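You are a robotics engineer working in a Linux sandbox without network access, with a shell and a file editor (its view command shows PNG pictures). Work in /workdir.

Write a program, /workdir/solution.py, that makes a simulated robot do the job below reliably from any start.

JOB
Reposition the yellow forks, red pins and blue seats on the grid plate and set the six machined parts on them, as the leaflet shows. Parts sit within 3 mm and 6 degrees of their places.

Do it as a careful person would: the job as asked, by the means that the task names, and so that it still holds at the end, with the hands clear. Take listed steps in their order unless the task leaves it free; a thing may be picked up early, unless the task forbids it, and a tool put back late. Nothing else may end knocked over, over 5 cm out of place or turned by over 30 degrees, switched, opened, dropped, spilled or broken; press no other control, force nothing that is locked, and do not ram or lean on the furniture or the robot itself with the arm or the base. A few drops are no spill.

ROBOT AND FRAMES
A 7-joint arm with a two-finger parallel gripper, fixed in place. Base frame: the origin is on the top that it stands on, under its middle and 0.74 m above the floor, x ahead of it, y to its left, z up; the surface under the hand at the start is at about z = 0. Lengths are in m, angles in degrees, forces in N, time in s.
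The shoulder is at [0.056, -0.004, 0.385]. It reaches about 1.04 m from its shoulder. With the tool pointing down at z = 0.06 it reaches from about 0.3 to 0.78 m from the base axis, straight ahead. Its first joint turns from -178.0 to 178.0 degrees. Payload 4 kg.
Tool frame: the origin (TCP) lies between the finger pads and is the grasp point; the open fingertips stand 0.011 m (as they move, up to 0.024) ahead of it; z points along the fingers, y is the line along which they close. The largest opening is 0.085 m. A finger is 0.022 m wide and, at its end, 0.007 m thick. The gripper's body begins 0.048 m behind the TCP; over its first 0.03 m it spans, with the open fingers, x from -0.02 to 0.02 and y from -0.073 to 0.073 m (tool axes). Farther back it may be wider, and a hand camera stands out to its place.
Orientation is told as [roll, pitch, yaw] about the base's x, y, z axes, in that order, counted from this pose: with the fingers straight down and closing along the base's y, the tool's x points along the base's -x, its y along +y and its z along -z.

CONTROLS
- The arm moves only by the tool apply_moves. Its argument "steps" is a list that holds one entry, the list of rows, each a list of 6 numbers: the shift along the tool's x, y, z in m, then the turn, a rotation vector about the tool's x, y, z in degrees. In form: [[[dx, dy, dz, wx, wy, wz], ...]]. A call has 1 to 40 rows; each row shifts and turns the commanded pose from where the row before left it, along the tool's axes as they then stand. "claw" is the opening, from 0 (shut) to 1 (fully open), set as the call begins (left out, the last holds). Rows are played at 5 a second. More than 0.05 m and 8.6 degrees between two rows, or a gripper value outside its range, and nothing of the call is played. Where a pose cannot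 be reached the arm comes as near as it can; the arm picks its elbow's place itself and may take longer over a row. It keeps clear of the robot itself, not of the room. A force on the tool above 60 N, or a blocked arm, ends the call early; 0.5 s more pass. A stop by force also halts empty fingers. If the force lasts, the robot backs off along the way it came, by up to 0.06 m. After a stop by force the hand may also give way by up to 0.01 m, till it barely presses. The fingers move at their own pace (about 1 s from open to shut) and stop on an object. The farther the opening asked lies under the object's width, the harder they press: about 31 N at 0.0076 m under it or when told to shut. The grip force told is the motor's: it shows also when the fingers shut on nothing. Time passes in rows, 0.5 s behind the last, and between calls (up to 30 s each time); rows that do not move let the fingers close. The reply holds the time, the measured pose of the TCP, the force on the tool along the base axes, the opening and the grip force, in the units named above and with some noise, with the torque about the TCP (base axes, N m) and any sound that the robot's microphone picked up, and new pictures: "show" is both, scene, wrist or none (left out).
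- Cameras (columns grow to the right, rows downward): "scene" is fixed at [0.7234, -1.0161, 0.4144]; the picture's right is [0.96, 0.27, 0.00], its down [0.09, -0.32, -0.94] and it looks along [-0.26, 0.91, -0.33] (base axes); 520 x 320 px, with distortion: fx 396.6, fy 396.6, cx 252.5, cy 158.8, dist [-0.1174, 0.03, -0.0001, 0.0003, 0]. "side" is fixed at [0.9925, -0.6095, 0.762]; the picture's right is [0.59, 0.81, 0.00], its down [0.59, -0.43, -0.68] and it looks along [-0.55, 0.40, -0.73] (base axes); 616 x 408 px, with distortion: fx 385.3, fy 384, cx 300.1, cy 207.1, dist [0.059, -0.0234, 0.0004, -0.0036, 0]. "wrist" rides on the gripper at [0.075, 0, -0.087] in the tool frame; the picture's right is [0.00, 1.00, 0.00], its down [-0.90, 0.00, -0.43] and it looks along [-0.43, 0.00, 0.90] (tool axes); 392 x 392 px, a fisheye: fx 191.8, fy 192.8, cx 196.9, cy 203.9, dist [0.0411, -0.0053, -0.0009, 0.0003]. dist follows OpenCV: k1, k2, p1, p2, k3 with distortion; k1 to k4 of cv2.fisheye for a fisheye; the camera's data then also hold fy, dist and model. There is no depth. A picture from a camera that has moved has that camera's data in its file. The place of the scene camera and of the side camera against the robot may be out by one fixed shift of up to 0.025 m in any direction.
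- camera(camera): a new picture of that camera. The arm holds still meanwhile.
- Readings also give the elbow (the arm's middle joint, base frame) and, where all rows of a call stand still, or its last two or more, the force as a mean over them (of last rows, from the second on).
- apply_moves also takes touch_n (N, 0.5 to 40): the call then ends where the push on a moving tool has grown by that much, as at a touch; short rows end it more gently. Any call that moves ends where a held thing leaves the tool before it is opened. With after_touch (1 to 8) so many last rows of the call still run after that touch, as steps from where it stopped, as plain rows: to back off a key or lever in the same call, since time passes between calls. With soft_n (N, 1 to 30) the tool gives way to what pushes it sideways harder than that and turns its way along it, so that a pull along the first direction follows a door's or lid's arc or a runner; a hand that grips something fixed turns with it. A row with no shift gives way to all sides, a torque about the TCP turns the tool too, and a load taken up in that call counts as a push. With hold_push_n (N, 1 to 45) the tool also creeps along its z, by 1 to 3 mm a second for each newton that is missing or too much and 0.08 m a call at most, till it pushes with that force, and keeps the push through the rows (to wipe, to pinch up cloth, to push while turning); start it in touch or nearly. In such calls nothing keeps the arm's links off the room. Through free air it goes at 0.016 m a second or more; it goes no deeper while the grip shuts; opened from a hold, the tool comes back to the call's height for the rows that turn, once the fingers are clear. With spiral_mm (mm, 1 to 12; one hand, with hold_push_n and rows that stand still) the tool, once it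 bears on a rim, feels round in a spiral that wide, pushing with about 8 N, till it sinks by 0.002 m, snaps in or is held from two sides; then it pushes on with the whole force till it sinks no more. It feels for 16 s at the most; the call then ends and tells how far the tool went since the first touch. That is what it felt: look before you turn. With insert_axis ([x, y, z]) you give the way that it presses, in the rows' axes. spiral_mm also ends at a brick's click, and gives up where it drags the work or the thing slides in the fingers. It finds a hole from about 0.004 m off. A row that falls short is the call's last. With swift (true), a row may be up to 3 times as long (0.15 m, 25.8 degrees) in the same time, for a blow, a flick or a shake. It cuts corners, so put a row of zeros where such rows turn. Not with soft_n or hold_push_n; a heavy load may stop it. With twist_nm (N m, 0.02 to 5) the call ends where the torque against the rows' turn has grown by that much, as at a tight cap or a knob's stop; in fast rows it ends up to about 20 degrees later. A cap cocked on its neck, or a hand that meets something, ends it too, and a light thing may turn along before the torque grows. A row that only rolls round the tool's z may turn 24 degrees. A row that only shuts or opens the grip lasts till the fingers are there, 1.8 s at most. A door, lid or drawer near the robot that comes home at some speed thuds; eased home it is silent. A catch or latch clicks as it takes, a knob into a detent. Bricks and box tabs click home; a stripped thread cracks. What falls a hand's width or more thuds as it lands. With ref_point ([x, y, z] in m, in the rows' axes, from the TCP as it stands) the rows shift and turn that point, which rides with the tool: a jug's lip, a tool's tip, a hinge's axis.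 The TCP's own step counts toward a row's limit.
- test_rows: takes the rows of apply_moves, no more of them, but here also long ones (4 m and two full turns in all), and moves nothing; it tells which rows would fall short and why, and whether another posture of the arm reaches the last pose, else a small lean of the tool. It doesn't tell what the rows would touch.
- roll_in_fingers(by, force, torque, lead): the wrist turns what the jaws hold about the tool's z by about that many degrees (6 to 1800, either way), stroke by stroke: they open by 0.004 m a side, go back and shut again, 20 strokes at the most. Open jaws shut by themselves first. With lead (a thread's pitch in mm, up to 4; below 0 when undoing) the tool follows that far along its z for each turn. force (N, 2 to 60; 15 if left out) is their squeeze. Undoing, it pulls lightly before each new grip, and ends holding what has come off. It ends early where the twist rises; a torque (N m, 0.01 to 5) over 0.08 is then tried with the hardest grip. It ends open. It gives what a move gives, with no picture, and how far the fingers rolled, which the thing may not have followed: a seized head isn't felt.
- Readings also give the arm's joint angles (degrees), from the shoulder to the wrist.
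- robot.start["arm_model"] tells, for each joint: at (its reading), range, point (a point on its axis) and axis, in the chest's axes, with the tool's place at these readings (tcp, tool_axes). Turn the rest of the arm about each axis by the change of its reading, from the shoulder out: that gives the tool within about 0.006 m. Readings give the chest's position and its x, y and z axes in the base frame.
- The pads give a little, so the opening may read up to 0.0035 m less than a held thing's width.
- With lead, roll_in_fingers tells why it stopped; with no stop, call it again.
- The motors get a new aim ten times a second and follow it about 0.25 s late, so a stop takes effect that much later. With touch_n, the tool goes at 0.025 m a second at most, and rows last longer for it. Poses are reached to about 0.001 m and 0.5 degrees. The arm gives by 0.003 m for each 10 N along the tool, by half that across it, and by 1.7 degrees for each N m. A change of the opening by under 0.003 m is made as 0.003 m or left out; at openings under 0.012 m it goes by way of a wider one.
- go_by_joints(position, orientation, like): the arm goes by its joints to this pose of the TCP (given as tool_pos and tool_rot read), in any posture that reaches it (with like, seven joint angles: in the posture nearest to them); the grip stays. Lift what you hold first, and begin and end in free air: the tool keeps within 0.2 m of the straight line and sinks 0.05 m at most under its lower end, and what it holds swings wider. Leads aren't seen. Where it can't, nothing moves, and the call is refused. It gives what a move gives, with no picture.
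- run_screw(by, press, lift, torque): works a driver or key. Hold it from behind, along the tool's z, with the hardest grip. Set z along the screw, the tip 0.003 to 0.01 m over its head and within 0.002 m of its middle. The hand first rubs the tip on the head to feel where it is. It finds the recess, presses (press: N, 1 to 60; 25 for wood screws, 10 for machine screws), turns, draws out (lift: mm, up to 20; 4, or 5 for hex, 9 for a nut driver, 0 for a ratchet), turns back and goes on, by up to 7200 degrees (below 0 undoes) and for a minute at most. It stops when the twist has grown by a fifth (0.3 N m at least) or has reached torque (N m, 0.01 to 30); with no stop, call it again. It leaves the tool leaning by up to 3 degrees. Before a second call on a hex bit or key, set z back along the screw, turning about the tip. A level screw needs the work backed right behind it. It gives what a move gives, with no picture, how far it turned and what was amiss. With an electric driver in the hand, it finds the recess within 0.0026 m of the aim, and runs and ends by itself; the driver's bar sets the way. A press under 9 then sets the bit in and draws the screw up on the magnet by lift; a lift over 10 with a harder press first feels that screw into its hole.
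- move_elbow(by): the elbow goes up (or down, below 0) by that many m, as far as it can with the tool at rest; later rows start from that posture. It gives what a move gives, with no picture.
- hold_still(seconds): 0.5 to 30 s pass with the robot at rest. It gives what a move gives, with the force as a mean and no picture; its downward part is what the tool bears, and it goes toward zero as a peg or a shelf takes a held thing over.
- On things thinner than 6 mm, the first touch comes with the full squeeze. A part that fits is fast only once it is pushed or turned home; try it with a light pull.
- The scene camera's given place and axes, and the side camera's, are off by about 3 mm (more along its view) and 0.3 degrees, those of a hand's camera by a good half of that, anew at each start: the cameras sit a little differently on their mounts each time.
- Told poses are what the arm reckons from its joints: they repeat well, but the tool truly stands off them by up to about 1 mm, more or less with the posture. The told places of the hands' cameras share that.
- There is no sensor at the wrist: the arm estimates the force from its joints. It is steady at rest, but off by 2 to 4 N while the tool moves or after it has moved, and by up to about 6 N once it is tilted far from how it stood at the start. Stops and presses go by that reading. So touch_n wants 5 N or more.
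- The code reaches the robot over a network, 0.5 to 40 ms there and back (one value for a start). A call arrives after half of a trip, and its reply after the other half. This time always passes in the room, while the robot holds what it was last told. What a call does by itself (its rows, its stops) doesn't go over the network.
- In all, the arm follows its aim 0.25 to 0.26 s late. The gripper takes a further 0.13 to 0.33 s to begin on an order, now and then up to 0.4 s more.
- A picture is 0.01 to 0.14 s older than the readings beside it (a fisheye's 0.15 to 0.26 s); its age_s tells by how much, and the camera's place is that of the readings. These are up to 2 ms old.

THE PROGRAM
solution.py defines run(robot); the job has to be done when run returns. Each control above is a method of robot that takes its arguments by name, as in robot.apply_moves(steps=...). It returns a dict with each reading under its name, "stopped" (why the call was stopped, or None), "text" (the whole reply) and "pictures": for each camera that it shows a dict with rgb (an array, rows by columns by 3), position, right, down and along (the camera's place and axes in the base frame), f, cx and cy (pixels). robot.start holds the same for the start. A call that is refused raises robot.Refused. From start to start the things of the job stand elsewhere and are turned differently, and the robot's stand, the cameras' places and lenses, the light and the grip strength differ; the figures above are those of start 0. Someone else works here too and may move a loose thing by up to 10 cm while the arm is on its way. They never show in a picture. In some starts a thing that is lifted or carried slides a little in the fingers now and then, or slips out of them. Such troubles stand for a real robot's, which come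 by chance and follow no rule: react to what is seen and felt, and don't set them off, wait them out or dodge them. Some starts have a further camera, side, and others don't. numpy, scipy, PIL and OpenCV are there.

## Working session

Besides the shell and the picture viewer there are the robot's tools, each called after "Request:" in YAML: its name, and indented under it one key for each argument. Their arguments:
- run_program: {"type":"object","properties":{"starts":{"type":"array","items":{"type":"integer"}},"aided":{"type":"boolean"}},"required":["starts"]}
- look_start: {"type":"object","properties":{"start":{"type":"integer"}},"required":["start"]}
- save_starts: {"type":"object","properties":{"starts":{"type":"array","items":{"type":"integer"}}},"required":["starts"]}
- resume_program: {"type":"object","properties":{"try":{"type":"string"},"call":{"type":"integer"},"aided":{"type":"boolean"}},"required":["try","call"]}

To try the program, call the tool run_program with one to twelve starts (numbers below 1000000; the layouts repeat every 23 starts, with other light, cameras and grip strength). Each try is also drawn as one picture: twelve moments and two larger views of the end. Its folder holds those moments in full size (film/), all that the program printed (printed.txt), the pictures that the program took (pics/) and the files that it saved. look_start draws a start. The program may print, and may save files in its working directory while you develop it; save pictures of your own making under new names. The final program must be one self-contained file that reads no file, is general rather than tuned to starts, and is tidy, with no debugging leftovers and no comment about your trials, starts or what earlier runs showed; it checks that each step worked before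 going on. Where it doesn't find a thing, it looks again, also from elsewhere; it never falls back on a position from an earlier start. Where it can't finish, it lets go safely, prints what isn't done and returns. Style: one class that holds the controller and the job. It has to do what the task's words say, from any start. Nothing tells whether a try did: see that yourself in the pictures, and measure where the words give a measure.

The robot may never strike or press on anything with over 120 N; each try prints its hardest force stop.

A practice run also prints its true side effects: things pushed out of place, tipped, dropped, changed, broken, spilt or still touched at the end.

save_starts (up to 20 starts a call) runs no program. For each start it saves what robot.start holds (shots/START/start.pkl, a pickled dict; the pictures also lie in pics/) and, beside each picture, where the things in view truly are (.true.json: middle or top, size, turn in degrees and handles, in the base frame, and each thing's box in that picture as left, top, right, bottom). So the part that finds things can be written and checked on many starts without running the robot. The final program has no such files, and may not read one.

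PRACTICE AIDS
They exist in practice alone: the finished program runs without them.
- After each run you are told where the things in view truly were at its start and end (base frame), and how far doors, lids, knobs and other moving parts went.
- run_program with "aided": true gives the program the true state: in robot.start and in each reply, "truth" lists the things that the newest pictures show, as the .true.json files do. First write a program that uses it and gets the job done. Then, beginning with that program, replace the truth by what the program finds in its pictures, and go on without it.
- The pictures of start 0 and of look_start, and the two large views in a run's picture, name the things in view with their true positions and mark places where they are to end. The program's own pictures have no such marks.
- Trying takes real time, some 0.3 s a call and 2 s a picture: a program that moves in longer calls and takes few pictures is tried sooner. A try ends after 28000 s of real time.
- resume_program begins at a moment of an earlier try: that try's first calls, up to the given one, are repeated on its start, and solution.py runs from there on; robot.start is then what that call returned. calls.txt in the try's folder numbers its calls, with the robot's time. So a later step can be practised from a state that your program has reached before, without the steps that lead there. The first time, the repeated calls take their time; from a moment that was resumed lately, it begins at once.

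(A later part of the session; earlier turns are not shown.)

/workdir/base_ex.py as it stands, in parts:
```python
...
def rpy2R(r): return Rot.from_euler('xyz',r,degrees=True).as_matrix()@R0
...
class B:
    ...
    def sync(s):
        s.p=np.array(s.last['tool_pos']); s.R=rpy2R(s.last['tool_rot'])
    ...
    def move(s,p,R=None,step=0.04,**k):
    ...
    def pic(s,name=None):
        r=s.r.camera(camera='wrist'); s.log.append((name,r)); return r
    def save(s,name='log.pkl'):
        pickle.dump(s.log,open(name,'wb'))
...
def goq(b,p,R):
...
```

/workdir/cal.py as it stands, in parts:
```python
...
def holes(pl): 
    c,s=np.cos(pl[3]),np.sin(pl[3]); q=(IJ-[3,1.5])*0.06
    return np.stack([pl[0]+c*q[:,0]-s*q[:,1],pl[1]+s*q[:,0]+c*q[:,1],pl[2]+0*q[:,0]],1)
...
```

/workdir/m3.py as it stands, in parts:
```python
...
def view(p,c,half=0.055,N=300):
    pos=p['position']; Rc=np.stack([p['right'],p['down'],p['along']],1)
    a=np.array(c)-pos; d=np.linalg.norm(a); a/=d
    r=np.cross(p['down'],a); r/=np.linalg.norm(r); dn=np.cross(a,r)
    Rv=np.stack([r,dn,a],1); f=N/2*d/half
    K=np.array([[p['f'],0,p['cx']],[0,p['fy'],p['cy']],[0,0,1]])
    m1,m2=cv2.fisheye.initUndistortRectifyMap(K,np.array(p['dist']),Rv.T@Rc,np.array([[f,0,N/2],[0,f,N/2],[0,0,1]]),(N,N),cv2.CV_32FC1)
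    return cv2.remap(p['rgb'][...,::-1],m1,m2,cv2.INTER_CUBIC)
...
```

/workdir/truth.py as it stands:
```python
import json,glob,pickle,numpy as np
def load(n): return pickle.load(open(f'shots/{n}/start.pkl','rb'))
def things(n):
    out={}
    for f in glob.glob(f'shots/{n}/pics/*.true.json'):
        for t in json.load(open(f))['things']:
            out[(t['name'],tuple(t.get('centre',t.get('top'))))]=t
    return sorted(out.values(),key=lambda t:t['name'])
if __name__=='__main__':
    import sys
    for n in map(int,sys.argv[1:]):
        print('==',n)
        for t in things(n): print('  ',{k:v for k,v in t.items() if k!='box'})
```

View /workdir/v/a.png

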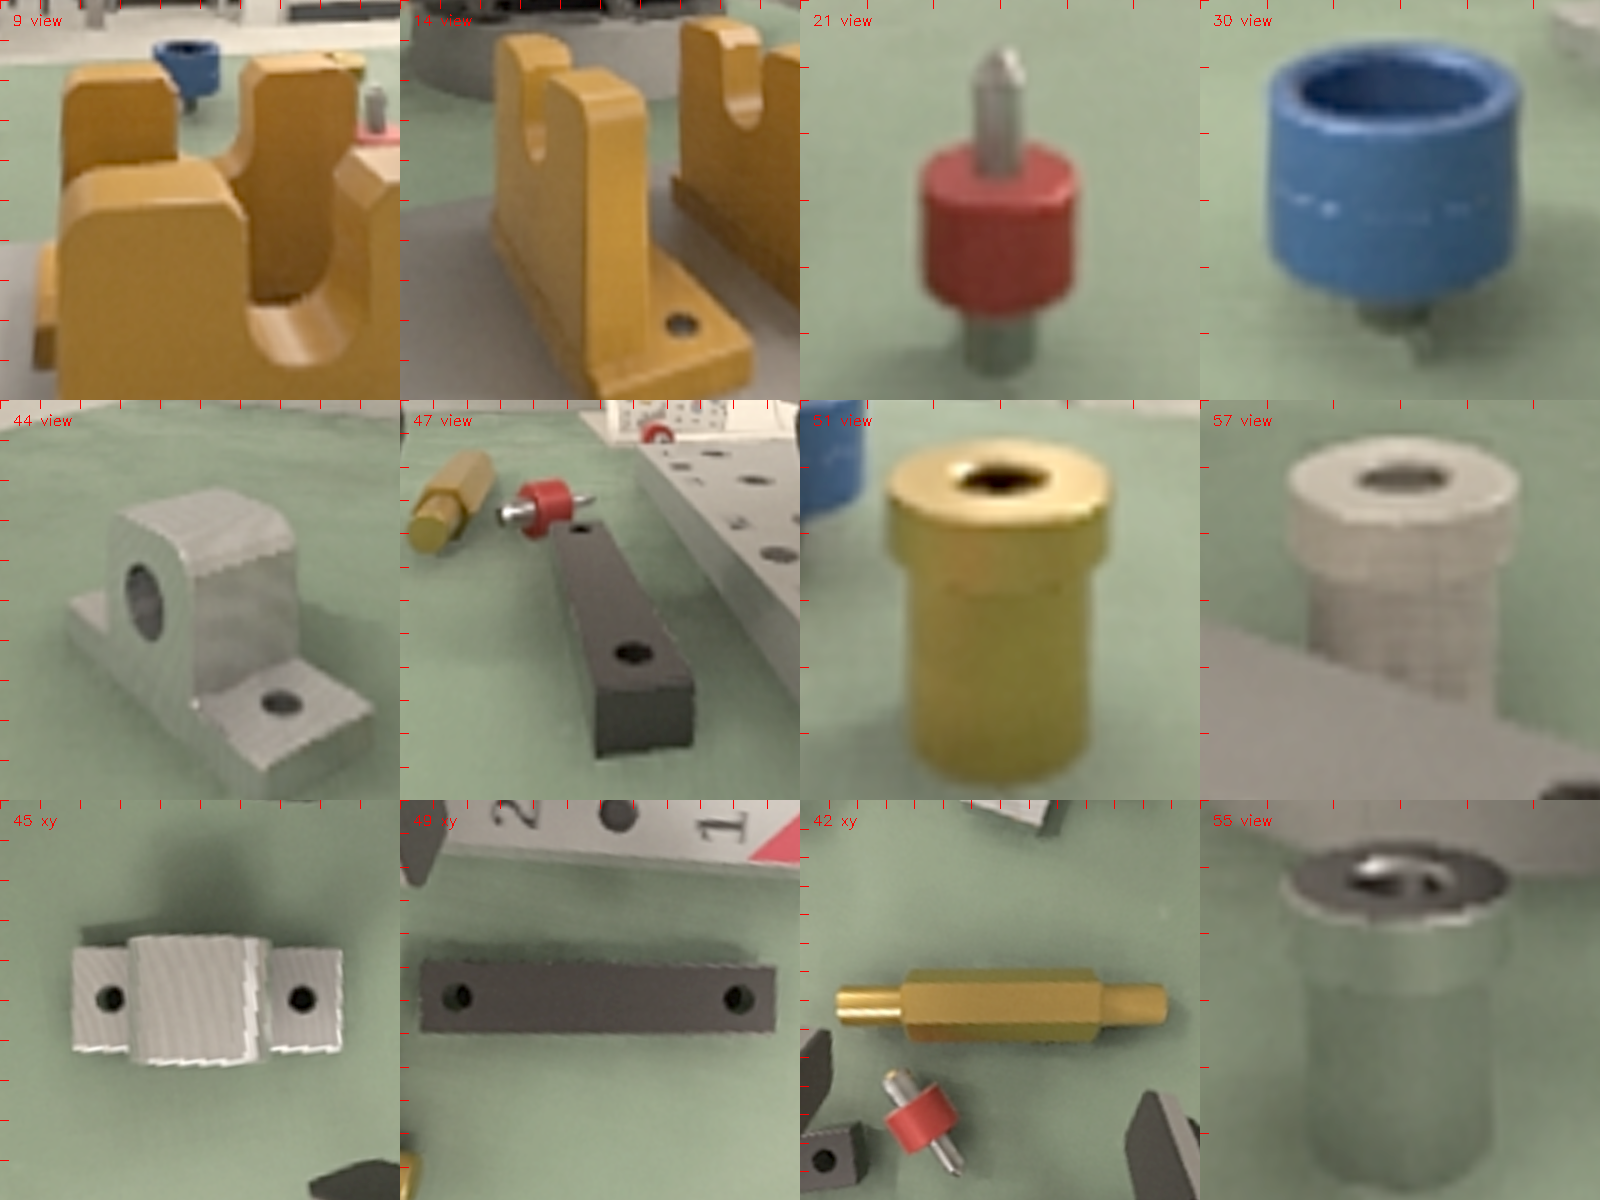

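```bash
cd /workdir; mkdir -p src
cat > src/a_head.py <<'E'
"""Sets up the fixture plate as its leaflet shows.

Every thing is found by fitting its shape to the hand camera's pictures.  A
grip is chosen that suits both where the thing lies and where it belongs; if
there is none, the thing is first set down somewhere handier.  The thing in the
hand and the plate's holes are measured in one picture just before it goes in,
and every step is checked by eye before the next.  Poses are 4 x 4 matrices in
the base frame, lengths are in metres.
"""
import itertools
from types import SimpleNamespace as Record

import cv2
import numpy as np
from scipy.optimize import least_squares
from scipy.spatial.transform import Rotation

MM = 0.001
X, Y, Z = np.eye(3)
DOWN = np.diag([-1.0, 1.0, -1.0])


# ---------------------------------------------------------------- geometry

def unit(v):
    v = np.asarray(v, float)
    return v / (np.linalg.norm(v, axis=-1, keepdims=True) + 1e-12)


def turn(axis, degrees):
    """Rotation matrix (or a stack of them) about an axis."""
    return Rotation.from_rotvec(np.radians(degrees)[..., None] * np.asarray(axis, float)).as_matrix()


def pose(R=np.eye(3), p=(0, 0, 0)):
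    R, p = np.asarray(R, float), np.asarray(p, float)
    T = np.zeros(np.broadcast_shapes(R.shape[:-2], p.shape[:-1]) + (4, 4))
    T[..., :3, :3], T[..., :3, 3], T[..., 3, 3] = R, p, 1
    return T


def inverse(T):
    R = np.swapaxes(T[..., :3, :3], -1, -2)
    return pose(R, -(R @ T[..., :3, 3:])[..., 0])


def carry(T, points):
    """The points (n x 3) moved by a pose, or by each of a stack of poses."""
    points = np.asarray(points, float)
    if points.ndim == 1:
        return T[..., :3, :3] @ points + T[..., :3, 3]
    return points @ np.swapaxes(T[..., :3, :3], -1, -2) + T[..., None, :3, 3]


def shifted(T, by):
    return pose(T[..., :3, :3], T[..., :3, 3] + by)


def small_pose(x):
    """The pose given by a shift and a rotation vector."""
    return pose(Rotation.from_rotvec(x[3:6]).as_matrix(), x[:3])


def rotation_vector(R):
    return Rotation.from_matrix(R).as_rotvec()


def angle_between(a, b):
    return np.degrees(np.arccos(np.clip(np.sum(unit(a) * unit(b), -1), -1, 1)))


def heading(v):
    return np.degrees(np.arctan2(v[..., 1], v[..., 0]))


def wrap(degrees):
    return (degrees + 180) % 360 - 180


E
cat > src/c_cam.py <<'E'
# ---------------------------------------------------------------- pictures

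def make_view(picture, mount=np.eye(4)):
    """A picture with its camera's pose; mount corrects the told pose."""
    u, _, vt = np.linalg.svd(np.stack([picture[k] for k in ("right", "down", "along")], 1))
    told = pose(u @ vt, picture["position"])
    return Record(rgb=np.asarray(picture["rgb"])[..., :3], told=told, T=told @ mount,
                  f=np.array([picture["f"], picture.get("fy", picture["f"])]),
                  c=np.array([picture["cx"], picture["cy"]]),
                  dist=np.array(picture.get("dist", np.zeros(5)), float),
                  fisheye=picture.get("model") == "fisheye")


def project(view, points):
    x = (np.asarray(points) - view.T[:3, 3]) @ view.T[:3, :3]
    k = view.dist
    if view.fisheye:
        r = np.hypot(x[..., 0], x[..., 1]) + 1e-12
        a = np.arctan2(r, x[..., 2])
        s = np.minimum(a * a, 3.0)
        gain = a * (1 + s * (k[0] + s * (k[1] + s * (k[2] + s * k[3])))) / r
    else:
        depth = np.maximum(x[..., 2], 1e-3)
        s = np.minimum((x[..., 0] ** 2 + x[..., 1] ** 2) / depth ** 2, 1.5)
        gain = (1 + s * (k[0] + s * k[1])) / depth
    return x[..., :2] * gain[..., None] * view.f + view.c


def rays(view, pixels):
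    """Unit directions, in the base frame, in which the pixels look."""
    d = (np.asarray(pixels, float) - view.c) / view.f
    seen = np.linalg.norm(d, axis=-1) + 1e-12
    k, a = view.dist, seen
    for _ in range(6):
        s = a * a
        a = seen / (1 + s * (k[0] + s * (k[1] + (s * (k[2] + s * k[3]) if view.fisheye else 0))))
    a = a if view.fisheye else np.arctan(a)
    local = np.concatenate([d * (np.sin(a) / seen)[..., None], np.cos(a)[..., None]], -1)
    return local @ view.T[:3, :3].T


def on_level(view, pixels, z):
    """Where the pixels' rays meet the level z (far off if they never do)."""
    d = rays(view, pixels)
    return view.T[:3, 3] + d * ((z - view.T[2, 3]) / np.minimum(d[..., 2], -1e-3))[..., None]


def sample(image, pixels, border=0.0):
    """The image's values at the pixels (any shape x 2), interpolated."""
    flat = np.clip(np.asarray(pixels, np.float32).reshape(-1, 2), -9, 4000)
    count = len(flat)
    flat = np.concatenate([flat, np.zeros((1024 - count % 1024, 2), np.float32)]).reshape(-1, 1024, 2)
    values = cv2.remap(image, flat, None, cv2.INTER_LINEAR, borderValue=(border,) * 4)
    return values.reshape(-1, *image.shape[2:])[:count].reshape(np.shape(pixels)[:-1] + image.shape[2:])


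def level_grid(xs, ys, z):
    gx, gy = np.meshgrid(xs, ys)
    return np.stack([gx, gy, np.full_like(gx, z)], -1)


E
cat > src/d_plate.py <<'E'
# ---------------------------------------------------------------- the plate

PITCH, PLATE_TOP = 60 * MM, 20 * MM
PLATE_HALF = np.array([215, 118]) * MM
HOLE_NAMES = [column + row for column in "ABCDEFG" for row in "1234"]
HOLES = np.array([[(i - 3) * PITCH, (j - 1.5) * PITCH, 0] for i in range(7) for j in range(4)])
RED_CORNER = np.array([-207, -111, 0]) * MM


def dark_spots(view):
    """Places at the plate's height that look like its holes."""
    step = 2 * MM
    eye = view.T[:3, 3]
    grid = level_grid(np.arange(0.05, 1.1, step), np.arange(-0.85, 0.85, step), PLATE_TOP)
    flat = sample(view.rgb.astype(np.float32), project(view, grid))
    grey = np.log(flat.mean(2) + 8)
    ring = cv2.getStructuringElement(cv2.MORPH_ELLIPSE, (15, 15))
    depth = cv2.GaussianBlur(cv2.morphologyEx(grey, cv2.MORPH_BLACKHAT, ring), (0, 0), 2.5)
    peak = (depth == cv2.dilate(depth, ring)) & (depth > 0.2)
    peak &= unit(eye - grid)[..., 2] > 0.25
    order = np.argsort(-depth[peak])[:200]
    return grid[peak][order, :2]


def find_plate(view):
    """The plate's pose (x from column A to G, y from row 1 to 4), or None."""
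    spots = dark_spots(view) @ [1, 1j]
    apart = spots[None] - spots[:, None]
    best, cells = 0, None
    for i, j in zip(*np.nonzero(np.triu(abs(abs(apart) - PITCH) < 5 * MM))):
        origin, step = spots[i], apart[i, j]
        for reach in (1.5, 3.5, 6.5):
            at = (spots - origin) / step
            near = (abs(at - np.round(at)) < 0.1) & (abs(at) < reach)
            if near.sum() < 4:
                break
            design = np.stack([np.ones(near.sum()), np.round(at[near])], 1)
            origin, step = np.linalg.lstsq(design, spots[near], rcond=None)[0]
        if near.sum() > best and abs(abs(step) - PITCH) < 5 * MM:
            best, cells, lattice = near.sum(), np.round(at[near]), (origin, step)
    if best < 14:
        return None
    windows = []
    for way in (1, 1j):
        c = cells / way
        for a, b in itertools.product(range(-6, 1), range(-3, 1)):
            inside = (c.real > a - 0.5) & (c.real < a + 6.5) & (c.imag > b - 0.5) & (c.imag < b + 3.5)
            windows.append((inside.sum(), lattice[0] + lattice[1] * way * complex(a + 3, b + 1.5), lattice[1] * way))
    windows.sort(key=lambda w: -w[0])
    if windows[0][0] < max(14, windows[1][0] + 2):
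        return None
    _, middle, along = windows[0]
    plates = [pose(turn(Z, np.angle(along, deg=True) + flip), [middle.real, middle.imag, PLATE_TOP])
              for flip in (0, 180)]
    patch = RED_CORNER + level_grid(*[np.linspace(-4 * MM, 4 * MM, 5)] * 2, 0).reshape(-1, 3)
    colours = [sample(view.rgb.astype(np.float32), project(view, carry(T, patch))) for T in plates]
    red = [np.mean(c[:, 0] > 1.35 * np.maximum(c[:, 1], c[:, 2]) + 5) for c in colours]
    if abs(red[0] - red[1]) < 0.25:
        return None
    return plates[int(np.argmax(red))]


E
cat > build.py <<'E'
import glob,sys
src=''.join(open(f).read() for f in sorted(glob.glob('/workdir/src/*.py')))
open('/workdir/lib.py','w').write(src)
if len(sys.argv)>1:
    extra=open(sys.argv[1]).read() if sys.argv[1]!='final' else ''
    open('/workdir/solution.py','w').write(src.rstrip('\n')+'\n'+('\n\n'+extra if extra else ''))
E
python3 build.py; cat > t1.py <<'E'
from lib import *
from truth import *
import time
np.set_printoptions(precision=3,suppress=True,linewidth=170)
PL={}
for n in range(23):
    s=load(n); o=[]; P=None
    for cam in ('scene','side','wrist'):
        T=find_plate(make_view(s['pictures'][cam])); o.append('-' if T is None else cam[:2])
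        if T is not None: P=T
    if P is None: print(n,'none'); continue
    PL[n]=P; I=inverse(P)
    th=things(n); lf=[t for t in th if t['name']=='leaflet']
    q=np.array([carry(I,t['centre']) for t in th if t['name']!='leaflet'])
    print(n,o,P[:2,3],round(heading(P[:3,0])),'base in plate',I[:2,3],'leaf',(carry(I,lf[0]['centre'])[:2],round(wrap(lf[0]['yaw']-heading(P[:3,0])))) if lf else '',q.min(0)[:2],q.max(0)[:2],'rmax %.2f'%np.linalg.norm(carry(P,HOLES)[:,:2],axis=1).max())
pickle.dump(PL,open('plates.pkl','wb'))
E
time python3 t1.py
```

```text
0 ['-', 'si', 'wr'] [ 0.554 -0.155] -45 base in plate [-0.503 -0.28 ] leaf  [-0.423 -0.24 ] [0.331 0.152] rmax 0.78
1 ['-', '-', 'wr'] [ 0.448 -0.134] 180 base in plate [ 0.449 -0.133] leaf (array([-0.024,  0.318]), 3) [-0.434 -0.288] [0.26  0.188] rmax 0.67
2 ['sc', 'si', '-'] [0.464 0.167] -180 base in plate [0.464 0.165] leaf (array([-0.072,  0.297]), 3) [-0.357 -0.253] [0.409 0.156] rmax 0.69
3 ['sc', 'si', 'wr'] [0.4   0.214] 180 base in plate [0.4   0.214] leaf (array([0.031, 0.301]), -1) [-0.42  -0.285] [0.302 0.145] rmax 0.66
4 ['-', '-', 'wr'] [0.448 0.211] -180 base in plate [0.449 0.21 ] leaf  [-0.426 -0.226] [0.358 0.237] rmax 0.70
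5 ['-', 'si', '-'] [0.506 0.295] 0 base in plate [-0.505 -0.297] leaf (array([0.011, 0.305]), -4) [-0.431 -0.293] [0.35  0.237] rmax 0.79
6 ['-', 'si', 'wr'] [0.598 0.181] 0 base in plate [-0.598 -0.181] leaf  [-0.336 -0.25 ] [0.33 0.26] rmax 0.82
7 ['sc', '-', 'wr'] [0.55  0.153] -135 base in plate [ 0.496 -0.281] leaf  [-0.371 -0.239] [0.351 0.168] rmax 0.77
8 ['-', 'si', 'wr'] [ 0.549 -0.167] 0 base in plate [-0.548  0.169] leaf  [-0.443 -0.277] [0.324 0.165] rmax 0.77
9 ['-', '-', 'wr'] [0.597 0.282] 0 base in plate [-0.596 -0.285] leaf  [-0.401 -0.235] [0.384 0.165] rmax 0.86
10 ['-', 'si', 'wr'] [0.499 0.114] 180 base in plate [0.499 0.115] leaf  [-0.377 -0.277] [0.35  0.163] rmax 0.71
11 ['-', '-', 'wr'] [0.5   0.164] 180 base in plate [0.499 0.166] leaf (array([0.067, 0.288]), -2) [-0.36  -0.249] [0.28  0.175] rmax 0.73
12 ['-', 'si', 'wr'] [0.397 0.216] -180 base in plate [0.398 0.215] leaf (array([0.032, 0.292]), -2) [-0.381 -0.294] [0.273 0.17 ] rmax 0.65
13 ['-', '-', 'wr'] [0.445 0.164] -180 base in plate [0.446 0.162] leaf  [-0.335 -0.238] [0.347 0.168] rmax 0.67
14 ['-', '-', 'wr'] [0.45  0.213] -180 base in plate [0.45  0.213] leaf  [-0.456 -0.215] [0.358 0.168] rmax 0.70
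15 ['-', '-', 'wr'] [0.35  0.166] 180 base in plate [0.35  0.167] leaf  [-0.387 -0.245] [0.413 0.203] rmax 0.59
16 none
17 ['-', 'si', '-'] [0.505 0.282] 0 base in plate [-0.504 -0.283] leaf  [-0.437 -0.275] [0.325 0.191] rmax 0.78
18 ['sc', 'si', 'wr'] [ 0.554 -0.155] -45 base in plate [-0.501 -0.283] leaf (array([-0.055,  0.287]), 1) [-0.381 -0.247] [0.34  0.167] rmax 0.78
19 ['-', 'si', 'wr'] [0.548 0.236] 0 base in plate [-0.547 -0.238] leaf  [-0.456 -0.295] [0.336 0.164] rmax 0.80
20 ['-', 'si', '-'] [0.437 0.214] -180 base in plate [0.438 0.214] leaf  [-0.416 -0.265] [0.363 0.174] rmax 0.69
21 ['-', 'si', '-'] [0.501 0.174] -180 base in plate [0.502 0.171] leaf (array([0.036, 0.322]), -5) [-0.452 -0.225] [0.24  0.208] rmax 0.73
22 ['sc', 'si', '-'] [0.424 0.214] -180 base in plate [0.425 0.212] leaf (array([-0.023,  0.301]), 1) [-0.357 -0.25 ] [0.427 0.17 ] rmax 0.68
real	0m6.573s
user	0m5.585s
sys	0m1.257s
```

```bash
cd /workdir
cat base_ex.py lib.py > solution.py; cat >> solution.py <<'E'
np.set_printoptions(precision=4,suppress=True,linewidth=170)
def run(robot):
    b=B(robot)
    sd=robot.start['pictures']['side']
    c=sd['position']+0.41*sd['along']; z=sd['down']
    def rep(tag):
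        r=b.last; print(tag,r['time_s'],'err mm',((np.array(r['tool_pos'])-b.p)*1000).round(1),np.degrees(Rot.from_matrix(rpy2R(r['tool_rot'])@b.R.T).as_rotvec()).round(2),'F',r['force'],r['moment'],'w',r['gripper_width'],r['grasp_force'],r['joint angles'])
    for k,x in enumerate((sd['right'],-sd['along'])):
        R=np.stack([x,np.cross(z,x),z],1); u,_,vt=np.linalg.svd(R);R=u@vt
        if k==0: goq(b,c+z*0.07,R)
        else: b.move(c+z*0.07,R)
        for cl in ((1,),(1,0.45,0))[k]:
            b.last=robot.apply_moves(steps=[[[0]*6]*5],claw=cl); rep('g')
            b.log.append((('grip',k,cl,b.last),robot.camera(camera='side'))); b.pic(('gripw',k,cl,b.last))
    R=rpy2R([0,0,0]); goq(b,[0.5,-0.2,0.2],R); b.p=np.array([0.5,-0.2,0.2]);b.R=R; rep('joints')
    b.last=robot.apply_moves(steps=[[[0]*6]*3],claw=0.55); rep('still')
    b.sync()
    P=find_plate(make_view(b.pic('plate')['pictures']['wrist'])); print(P)
    b.move([0.424,-0.255,0.08],R); rep('hover')
    for i in range(2): b.last=robot.apply_moves(steps=[[[0]*6]*2]); rep('still')
    b.pic(('hover',b.last))
    b.move([0.424,-0.255,0.039],R,step=0.01); rep('down')
    b.last=robot.apply_moves(steps=[[[0]*6]],claw=0); rep('shut'); print(b.last['text'])
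    b.move([0.424,-0.255,0.10],R); rep('up'); b.pic(('held',b.last))
    h=carry(P,HOLES[HOLE_NAMES.index('D2')])
    for dx,dy in ((0,0),(1,0),(2,0),(3,0),(-1,0),(-2,0),(-3,0),(0,1),(0,2),(0,3),(0,-1),(0,-2),(0,-3)):
        p=h+[dx*MM,dy*MM,0.039+0.004]; b.move(p,R); rep('above')
        if dx==dy==0: b.pic(('above',b.last))
        r=b.move(p-[0,0,0.02],R,step=0.004,touch_n=8); rep('ins %d %d z=%.4f'%(dx,dy,r['tool_pos'][2]))
        b.move(b.p*[1,1,0]+[0,0,p[2]],R,step=0.01)
    p=h+[3.5*MM,0,0.039+0.002]; b.move(p,R)
    r=robot.apply_moves(steps=[[[0]*6]*3],hold_push_n=10,spiral_mm=5); print(r['text']); b.last=r; b.sync()
    b.pic(('in',b.last))
    b.last=robot.apply_moves(steps=[[[0]*6]],claw=0.5); rep('open')
    b.move(b.p+[0,0,0.06]); r=b.pic(('out',b.last)); print(h,[t for t in r['truth'] if 'pin' in t['name']])
    b.save()
E
```

```text
(no output)
```

Request:
run_program:
  starts: [0]
  aided: true

```text
start 0: the program ran to its end; ended at 88 s after 71 calls; force stops 0; side effects: none; picture: runs/007_start0/film.png
truly, at the start (base frame, m): yellow fork middle [0.406, -0.347, 0.018], turned 158.0 degrees; yellow fork middle [0.494, -0.363, 0.018], turned 58.0 degrees; red locating pin middle [0.661, -0.216, 0.031], turned -60.0 degrees; red locating pin middle [0.381, 0.068, 0.012], turned 53.0 degrees; red locating pin middle [0.424, -0.255, 0.024], turned 0.0 degrees; red locating pin middle [0.815, -0.209, 0.024], turned 173.0 degrees; blue seat middle [0.386, 0.125, 0.018], turned 133.0 degrees; blue seat middle [0.687, -0.073, 0.018], turned 69.0 degrees; blue seat middle [0.373, -0.198, 0.019], turned 137.0 degrees; brass shaft middle [0.292, 0.181, 0.012], turned -55.0 degrees; pillow block middle [0.324, 0.038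, 0.022], turned 30.0 degrees; black tie bar middle [0.173, -0.025, 0.008], turned -50.0 degrees; brass bush middle [0.755, -0.405, 0.02], turned -8.0 degrees; steel bush middle [0.701, -0.358, 0.02], turned 176.0 degrees; nylon bush middle [0.861, -0.316, 0.02], turned -75.0 degrees
truly, at the end (base frame, m): yellow fork middle [0.406, -0.347, 0.018], turned 158.0 degrees; yellow fork middle [0.494, -0.363, 0.018], turned 58.0 degrees; red locating pin middle [0.661, -0.216, 0.031], turned -60.0 degrees; red locating pin middle [0.381, 0.068, 0.012], turned 53.0 degrees; red locating pin middle [0.534, -0.173, 0.031], turned 0.0 degrees; red locating pin middle [0.815, -0.209, 0.024], turned 173.0 degrees; blue seat middle [0.386, 0.125, 0.018], turned 133.0 degrees; blue seat middle [0.687, -0.073, 0.018], turned 69.0 degrees; blue seat middle [0.373, -0.198, 0.019], turned 137.0 degrees; brass shaft middle [0.292, 0.181, 0.012], turned -55.0 degrees; pillow block middle [0.324, 0.038, 0.022], turned 30.0 degrees; black tie bar middle [0.173, -0.025, 0.008], turned -50.0 degrees; brass bush middle [0.755, -0.405, 0.02], turned -8.0 degrees; steel bush middle [0.701, -0.358, 0.02], turned 176.0 degrees; nylon bush middle [0.861, -0.316, 0.02], turned -75.0 degrees; leaflet middle [0.785, 0.049, 0.133], turned -49.0 degrees
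 now lies on the row's line, as far along as the tool got
ins 0 -1 z=0.0567 71.6 err mm [0. 0. 0.] [0. 0. 0.] F [-0.5, 2.3, -0.1] [0.17, 0.09, 0.14] w 0.0241 30.8 [-17.1, 53.6, 5.4, 95.0, -8.7, 31.7, -152.3]
above 73.1 err mm [ 1.3 -1.3  0.7] [-0.3 -0.   0.2] F [0.2, -0.1, 0.5] [0.0, 0.08, -0.03] w 0.0241 30.6 [-16.7, 53.1, 6.1, 94.2, -8.4, 33.0, -152.4]
STOP stopped in row 4: the force on the tool changed by as much as was asked; the commanded pose now lies on the row's line, as far along as the tool got
ins 0 -2 z=0.0590 74.5 err mm [0. 0. 0.] [0. 0. 0.] F [0.0, -1.3, 0.4] [0.23, 0.05, 0.11] w 0.0241 31.1 [-16.7, 53.7, 6.2, 94.1, -8.7, 32.6, -152.1]
above 75.9 err mm [-0.2  0.3 -0.2] [0.1 0.1 0.2] F [0.4, -0.6, 0.8] [0.22, 0.14, 0.01] w 0.0241 30.7 [-17.0, 53.2, 6.0, 94.3, -8.9, 33.2, -151.7]
STOP stopped in row 4: the force on the tool changed by as much as was asked; the commanded pose now lies on the row's line, as far along as the tool got
ins 0 -3 z=0.0592 77.3 err mm [0. 0. 0.] [0. 0. 0.] F [1.3, -0.1, 1.3] [0.01, 0.23, 0.04] w 0.0241 30.6 [-17.0, 53.6, 6.1, 94.2, -9.2, 32.8, -151.5]
time_s: 85.7
tool_pos: [0.5326, -0.1722, 0.0459]
tool_rot: [-0.4, 0.0, -0.3]
force: [0.6, -2.0, 0.6]
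mean force: [-0.84, -1.4, 7.27]
moment: [0.08, 0.13, 0.09]
gripper_width: 0.0241
grasp_force: 30.9
joint angles: [-15.5, 54.9, 7.2, 95.1, -10.8, 30.6, -151.4]
elbow: [0.391, -0.0972, 0.626]
joints allow a turn about the tool's z of: [60.0, -360.0]
the tool went since the first touch: [-0.0046, 0.0023, -0.0131]
chest position: [-0.0, 0.0, 0.3848]
chest axes: [[1.0, 0.0, 0.0], [0.0, 1.0, 0.0], [0.0, 0.0, 1.0]]
stopped in row 3: it sank and bears again, or is held from two sides; the commanded pose is now the measured one
open 87.0 err mm [-0.1  0.  -0.1] [0. 0. 0.] F [0.5, -1.2, 0.0] [0.09, 0.15, 0.08] w 0.0427 0.1 [-15.5, 54.9, 7.2, 95.1, -10.8, 30.6, -151.4]
[ 0.534  -0.1747  0.02  ] [{'name': 'red locating pin', 'centre': [0.661, -0.216, 0.031], 'size': [0.024, 0.024, 0.047], 'yaw': -60.0, 'tilt': 0, 'foot_top_z': [0.007, 0.054]}, {'name': 'red locating pin', 'centre': [0.381, 0.068, 0.012], 'size': [0.024, 0.024, 0.047], 'yaw': 53.0, 'tilt': 90, 'foot_top_z': [-0.002, 0.026]}, {'name': 'red locating pin', 'centre': [0.534, -0.173, 0.031], 'size': [0.024, 0.024, 0.047], 'yaw': 0.0, 'tilt': 0, 'foot_top_z': [0.007, 0.054]}, {'name': 'red locating pin', 'centre': [0.815, -0.209, 0.024], 'size': [0.024, 0.024, 0.047], 'yaw': 173.0, 'tilt': 0, 'foot_top_z': [0.0, 0.047]}]
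```

```bash
cd /workdir; rm -f v/a.png; grep -v STOP runs/007_start0/printed.txt | cut -c1-140 | head -66; grep -m1 STOP runs/007_start0/printed.txt; cat > m5.py <<'E'
from lib import *
import pickle
from base_ex import rpy2R
L=pickle.load(open('runs/007_start0/log.pkl','rb'))
ims=[]
for tag,r in L:
    if tag[0]=='grip' and tag[2]!=0:
        v=make_view(r['pictures']['side']); T=pose(rpy2R(tag[3]['tool_rot']),tag[3]['tool_pos'])
        a=np.arange(-0.13,0.13,0.0005); zz=np.arange(-0.27,0.05,0.0005); A,ZZ=np.meshgrid(a,zz)
        G=np.stack([A,0*A,ZZ] if tag[1]==0 else [0*A,A,ZZ],-1)
        im=sample(v.rgb,project(v,carry(T,G.reshape(-1,3)).reshape(G.shape)))[...,::-1].copy()
        im=(255*(im/255.)**0.6).astype(np.uint8)
        for t in range(-120,130,20): cv2.line(im,(t*2+260,0),(t*2+260,640),(0,0,255) if t==0 else (255,160,0),1)
        for t in range(-260,50,20): cv2.line(im,(0,t*2+540),(520,t*2+540),(0,0,255) if t==0 else (255,160,0),1)
        ims.append(im)
cv2.imwrite('v/a.png',np.hstack(ims))
E
python3 m5.py
```

```text
q [-31.  55.   0.  35.   5.  43.  83.] [-32.  55.  -1.  35.   6.  43.  83.] 11.4
g 13.0 err mm [-0.1  0.  -0.1] [ 0.06  0.08 -0.1 ] F [1.0, 0.0, -0.6] [-0.1, -0.12, -0.24] w 0.0851 0.1 [-31.5, 55.2, -0.7, 34.9, 6.0, 42.9,
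g 17.6 err mm [-0.1  0.3  0. ] [ 0.08 -0.13 -0.14] F [-0.8, -0.4, 1.6] [0.23, -0.07, -0.23] w 0.0851 0.0 [-27.4, 55.2, 14.1, 35.3, -11.0, 43
g 20.0 err mm [-0.1  0.3 -0.1] [ 0.08 -0.13 -0.24] F [-0.8, -0.5, 1.6] [0.22, -0.09, -0.23] w 0.0385 0.1 [-27.4, 55.2, 14.1, 35.3, -11.0, 43
g 22.4 err mm [-0.1  0.3 -0.1] [ 0.08 -0.13 -0.24] F [-0.8, -0.5, 1.6] [0.23, -0.09, -0.25] w 0.0 25.1 [-27.4, 55.2, 14.1, 35.3, -11.0, 43.1
q [ -24.   37.    0.   96.    0.   47. -156.] [ -23.   37.    3.   96.   -2.   48. -153.] 31.0
joints 31.0 err mm [0.5 0.1 0.1] [ 0.1 -0.1  0.2] F [-0.5, 0.7, 0.6] [0.02, -0.07, 0.12] w 0.0 24.9 [-22.9, 36.7, 2.8, 95.8, -2.4, 47.6, -15
still 33.0 err mm [0.6 0.1 0. ] [ 0.1 -0.1  0.2] F [-0.4, 0.6, 0.6] [0.05, -0.07, 0.09] w 0.0473 0.0 [-22.9, 36.7, 2.8, 95.8, -2.4, 47.6, -1
[[ 0.7073  0.7069  0.      0.5552]
 [-0.7069  0.7073  0.     -0.1535]
 [ 0.      0.      1.      0.02  ]
 [ 0.      0.      0.      1.    ]]
hover 34.8 err mm [-0.9 -0.3 -0.3] [-0.1  0.  -0.2] F [-1.2, -1.3, -0.7] [0.16, -0.07, -0.05] w 0.0473 0.1 [-34.2, 46.9, 1.6, 107.4, -2.5, 2
still 35.7 err mm [-0.6 -0.4  0. ] [-0.1  0.  -0.2] F [-1.1, -1.1, -0.6] [0.15, -0.04, -0.06] w 0.0473 0.1 [-34.1, 46.8, 1.6, 107.4, -2.4, 2
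still 36.6 err mm [-0.6 -0.3 -0.1] [-0.1  0.  -0.2] F [-1.0, -1.1, -0.6] [0.15, -0.03, -0.04] w 0.0473 0.0 [-34.1, 46.8, 1.6, 107.4, -2.4, 2
down 38.2 err mm [-1.7  0.4  0.1] [-0.1  0.  -0.2] F [-0.6, -1.2, 0.6] [0.29, -0.13, 0.09] w 0.0473 0.0 [-34.1, 52.1, 1.6, 107.3, -3.4, 20.6
shut 39.5 err mm [-1.6  0.4  0.1] [-0.1  0.  -0.2] F [-0.5, -1.1, 0.9] [0.26, -0.12, 0.1] w 0.0241 30.4 [-34.1, 52.1, 1.6, 107.3, -3.4, 20.6
time_s: 39.5
tool_pos: [0.4224, -0.2546, 0.0391]
tool_rot: [-0.1, 0.0, -0.2]
force: [-0.5, -1.1, 0.9]
mean force: [-0.55, -1.11, 0.79]
moment: [0.26, -0.12, 0.1]
gripper_width: 0.0241
grasp_force: 30.4
joint angles: [-34.1, 52.1, 1.6, 107.3, -3.4, 20.6, -141.9]
elbow: [0.332, -0.191, 0.6429]
joints allow a turn about the tool's z of: [90.0, -360.0]
chest position: [-0.0, 0.0, 0.3848]
chest axes: [[1.0, 0.0, 0.0], [0.0, 1.0, 0.0], [0.0, 0.0, 1.0]]
up 40.4 err mm [-1.2 -0.1  0.1] [-0.1  0.1 -0.2] F [-0.2, -0.7, -1.1] [0.06, -0.05, 0.01] w 0.0241 31.0 [-34.5, 44.2, 1.2, 107.3, -1.4, 28.5
above 41.9 err mm [-0.6 -0.  -0.7] [-0.1  0.  -0.2] F [-0.3, 0.4, 2.3] [-0.16, -0.07, 0.02] w 0.0241 31.6 [-18.4, 53.0, 3.1, 94.7, -4.5, 32.
ins 0 0 z=0.0576 43.4 err mm [0. 0. 0.] [0. 0. 0.] F [0.1, 2.6, 2.2] [-0.34, 0.17, 0.06] w 0.0241 30.9 [-18.3, 53.5, 3.2, 94.8, -4.8, 31.8, 
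above 44.8 err mm [ 0.4 -1.1  0. ] [-0.1  0.  -0.2] F [0.9, -0.5, 0.7] [-0.04, 0.07, 0.03] w 0.0241 30.4 [-18.3, 53.1, 3.4, 94.2, -4.9, 32.8
ins 1 0 z=0.0589 46.1 err mm [0. 0. 0.] [0. 0. 0.] F [-1.2, -0.8, 2.8] [0.12, -0.08, 0.02] w 0.0241 30.7 [-18.2, 53.6, 3.5, 94.1, -5.1, 32.5
above 47.5 err mm [ 0.4  0.3 -0.1] [-0.1  0.1  0.3] F [0.0, -1.4, 1.5] [0.19, -0.06, -0.02] w 0.0241 30.6 [-18.0, 53.2, 3.5, 94.0, -5.0, 32.
ins 2 0 z=0.0592 48.9 err mm [0. 0. 0.] [0. 0. 0.] F [0.4, -0.3, 0.5] [-0.02, 0.16, -0.07] w 0.0241 31.3 [-17.9, 53.6, 3.7, 94.1, -5.3, 32.5
above 50.3 err mm [-0.8 -0.2 -0.6] [ 0.   0.1 -0.2] F [1.1, -1.8, -0.9] [0.24, 0.19, -0.03] w 0.0241 30.2 [-17.9, 53.3, 3.9, 94.0, -5.5, 33.
ins 3 0 z=0.0589 51.7 err mm [0. 0. 0.] [0. 0. 0.] F [1.0, -1.3, 1.2] [0.26, 0.23, 0.01] w 0.0241 30.9 [-17.8, 53.7, 4.0, 94.0, -5.8, 32.7, 
above 53.1 err mm [-0.2 -0.1  0.1] [ 0.1 -0.3  0.3] F [1.6, -1.0, -1.5] [0.31, 0.28, 0.04] w 0.0241 31.0 [-18.3, 52.8, 3.6, 95.1, -5.9, 32.0
ins -1 0 z=0.0569 54.5 err mm [0. 0. 0.] [0. 0. 0.] F [0.7, -0.4, 0.3] [0.17, 0.19, -0.01] w 0.0241 30.7 [-18.2, 53.5, 3.7, 95.1, -6.2, 31.4
above 56.0 err mm [ 0.6 -0.1  0.3] [ 0.   0.2 -0.2] F [1.0, -1.2, 0.3] [0.22, 0.11, -0.18] w 0.0241 30.8 [-17.8, 53.0, 4.3, 94.6, -6.2, 32.9
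ins -2 0 z=0.0561 57.4 err mm [0. 0. 0.] [0. 0. 0.] F [-0.7, 1.1, -1.4] [0.24, -0.08, 0.02] w 0.0241 30.9 [-17.8, 53.8, 4.3, 94.4, -6.7, 32.
above 58.9 err mm [-0.6 -1.4  1. ] [-0.2  0.1 -0.2] F [1.9, -2.9, 0.3] [0.49, 0.17, 0.06] w 0.0241 30.1 [-17.6, 52.7, 4.7, 95.2, -6.6, 32.3,
ins -3 0 z=0.0589 60.3 err mm [0. 0. 0.] [0. 0. 0.] F [1.7, -1.3, 1.6] [0.18, 0.31, 0.11] w 0.0241 30.8 [-17.5, 53.3, 4.9, 95.1, -6.9, 31.9,
above 61.8 err mm [-0.6 -0.5 -0.5] [-0.1 -0.4  0.3] F [0.2, -0.7, -0.6] [0.03, 0.02, -0.07] w 0.0241 30.6 [-17.5, 52.9, 4.6, 95.2, -7.0, 31.
ins 0 1 z=0.0573 63.1 err mm [0. 0. 0.] [0. 0. 0.] F [0.0, -0.4, 0.8] [0.18, 0.19, 0.12] w 0.0241 30.5 [-17.4, 53.5, 4.7, 95.2, -7.3, 31.3, 
above 64.6 err mm [ 0.7 -0.  -0.3] [ 0.3  0.3 -0.1] F [0.9, 0.5, 0.4] [-0.1, -0.05, -0.09] w 0.0241 30.5 [-17.2, 53.2, 5.0, 94.1, -7.5, 33.4
ins 0 2 z=0.0576 65.9 err mm [0. 0. 0.] [0. 0. 0.] F [0.0, -0.9, 2.7] [0.21, 0.09, 0.1] w 0.0241 30.7 [-17.2, 53.8, 5.1, 94.1, -7.8, 32.9, -
above 67.4 err mm [ 1.1 -0.1  0.4] [-0.1 -0.2 -0.1] F [0.2, -1.5, -0.5] [0.28, -0.01, -0.02] w 0.0241 30.8 [-16.8, 52.9, 5.3, 94.9, -7.9, 32
ins 0 3 z=0.0590 68.7 err mm [0. 0. 0.] [0. 0. 0.] F [1.4, -1.1, 1.3] [0.35, 0.13, 0.07] w 0.0241 30.4 [-16.7, 53.4, 5.4, 94.8, -8.2, 31.9, 
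above 70.2 err mm [-0.5 -0.1 -0.5] [-0.  -0.2 -0.1] F [1.2, -0.3, 2.3] [0.08, 0.22, -0.09] w 0.0241 30.6 [-17.2, 53.0, 5.4, 94.8, -8.3, 32.3
ins 0 -1 z=0.0567 71.6 err mm [0. 0. 0.] [0. 0. 0.] F [-0.5, 2.3, -0.1] [0.17, 0.09, 0.14] w 0.0241 30.8 [-17.1, 53.6, 5.4, 95.0, -8.7, 31.7
above 73.1 err mm [ 1.3 -1.3  0.7] [-0.3 -0.   0.2] F [0.2, -0.1, 0.5] [0.0, 0.08, -0.03] w 0.0241 30.6 [-16.7, 53.1, 6.1, 94.2, -8.4, 33.0,
ins 0 -2 z=0.0590 74.5 err mm [0. 0. 0.] [0. 0. 0.] F [0.0, -1.3, 0.4] [0.23, 0.05, 0.11] w 0.0241 31.1 [-16.7, 53.7, 6.2, 94.1, -8.7, 32.6,
above 75.9 err mm [-0.2  0.3 -0.2] [0.1 0.1 0.2] F [0.4, -0.6, 0.8] [0.22, 0.14, 0.01] w 0.0241 30.7 [-17.0, 53.2, 6.0, 94.3, -8.9, 33.2, -1
ins 0 -3 z=0.0592 77.3 err mm [0. 0. 0.] [0. 0. 0.] F [1.3, -0.1, 1.3] [0.01, 0.23, 0.04] w 0.0241 30.6 [-17.0, 53.6, 6.1, 94.2, -9.2, 32.8,
time_s: 85.7
tool_pos: [0.5326, -0.1722, 0.0459]
tool_rot: [-0.4, 0.0, -0.3]
force: [0.6, -2.0, 0.6]
mean force: [-0.84, -1.4, 7.27]
moment: [0.08, 0.13, 0.09]
gripper_width: 0.0241
grasp_force: 30.9
joint angles: [-15.5, 54.9, 7.2, 95.1, -10.8, 30.6, -151.4]
STOP stopped in row 4: the force on the tool changed by as much as was asked; the commanded pose now lies on the row's line, as far along as the tool got
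```

View /workdir/v/a.png

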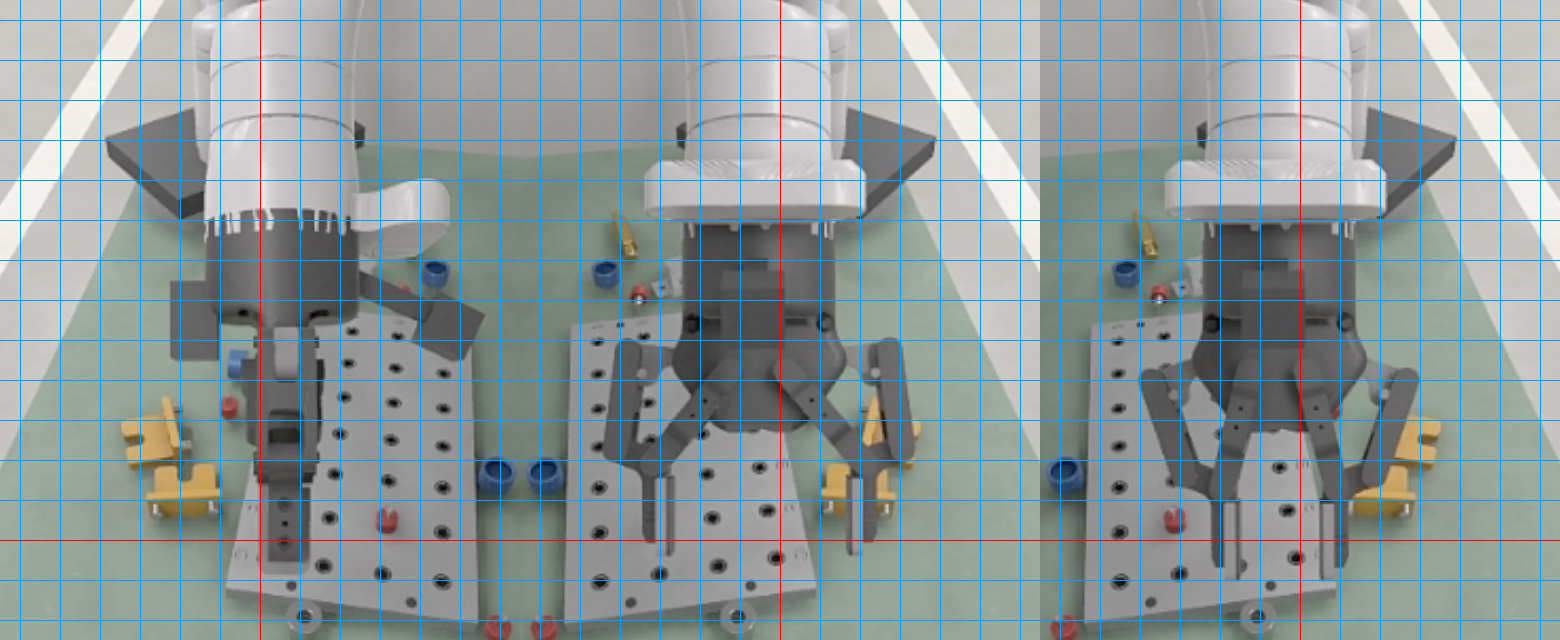

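```bash
cd /workdir
tail -6 runs/007_start0/calls.txt; cat base_ex.py lib.py > solution.py; cat >> solution.py <<'E'
np.set_printoptions(precision=4,suppress=True,linewidth=170)
def run(robot):
    b=B(robot)
    c=b.p.copy(); R=b.R.copy(); print(c)
    def err(p): return ((np.array(b.last['tool_pos'])-p)*1000).round(1)
    modes={'plain15':dict(touch_n=15),'soft2':dict(soft_n=2,touch_n=12),'soft4':dict(soft_n=4,touch_n=12),'spiral':None}
    for off in ((0,0),(1,0),(0,-1.5),(-2.5,0)):
      for name,kw in modes.items():
        b.sync(); b.move(b.p+[0,0,0.022],step=0.011); b.move(b.p+[0.01,-0.005,0.02],R)
        p=c+[off[0]*MM,off[1]*MM,0]
        b.sync(); b.move(p+[0,0,0.024],R); e1=err(b.p)
        b.sync(); b.move(p+[0,0,0.019],R); e2=err(b.p)
        b.sync(); b.move(p+[0,0,0.0145],R); e3=err(b.p)
        t=b.last['time_s']; b.sync()
        if kw: r=robot.apply_moves(steps=[[[0,0,0.003,0,0,0]]*6],**kw)
        else: r=robot.apply_moves(steps=[[[0]*6]*3],hold_push_n=10,spiral_mm=3)
        b.last=r
        print(off,name,e1,e2,e3,'end',err(c),'t %.1f'%(r['time_s']-t),r['force'],r['tool_rot'],(r['stopped'] or '')[17:50])
E
```

```text
66 78.7 s apply_moves
67 85.7 s apply_moves
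68 85.7 s camera
69 87.0 s apply_moves
70 88.1 s apply_moves
71 88.2 s camera
```

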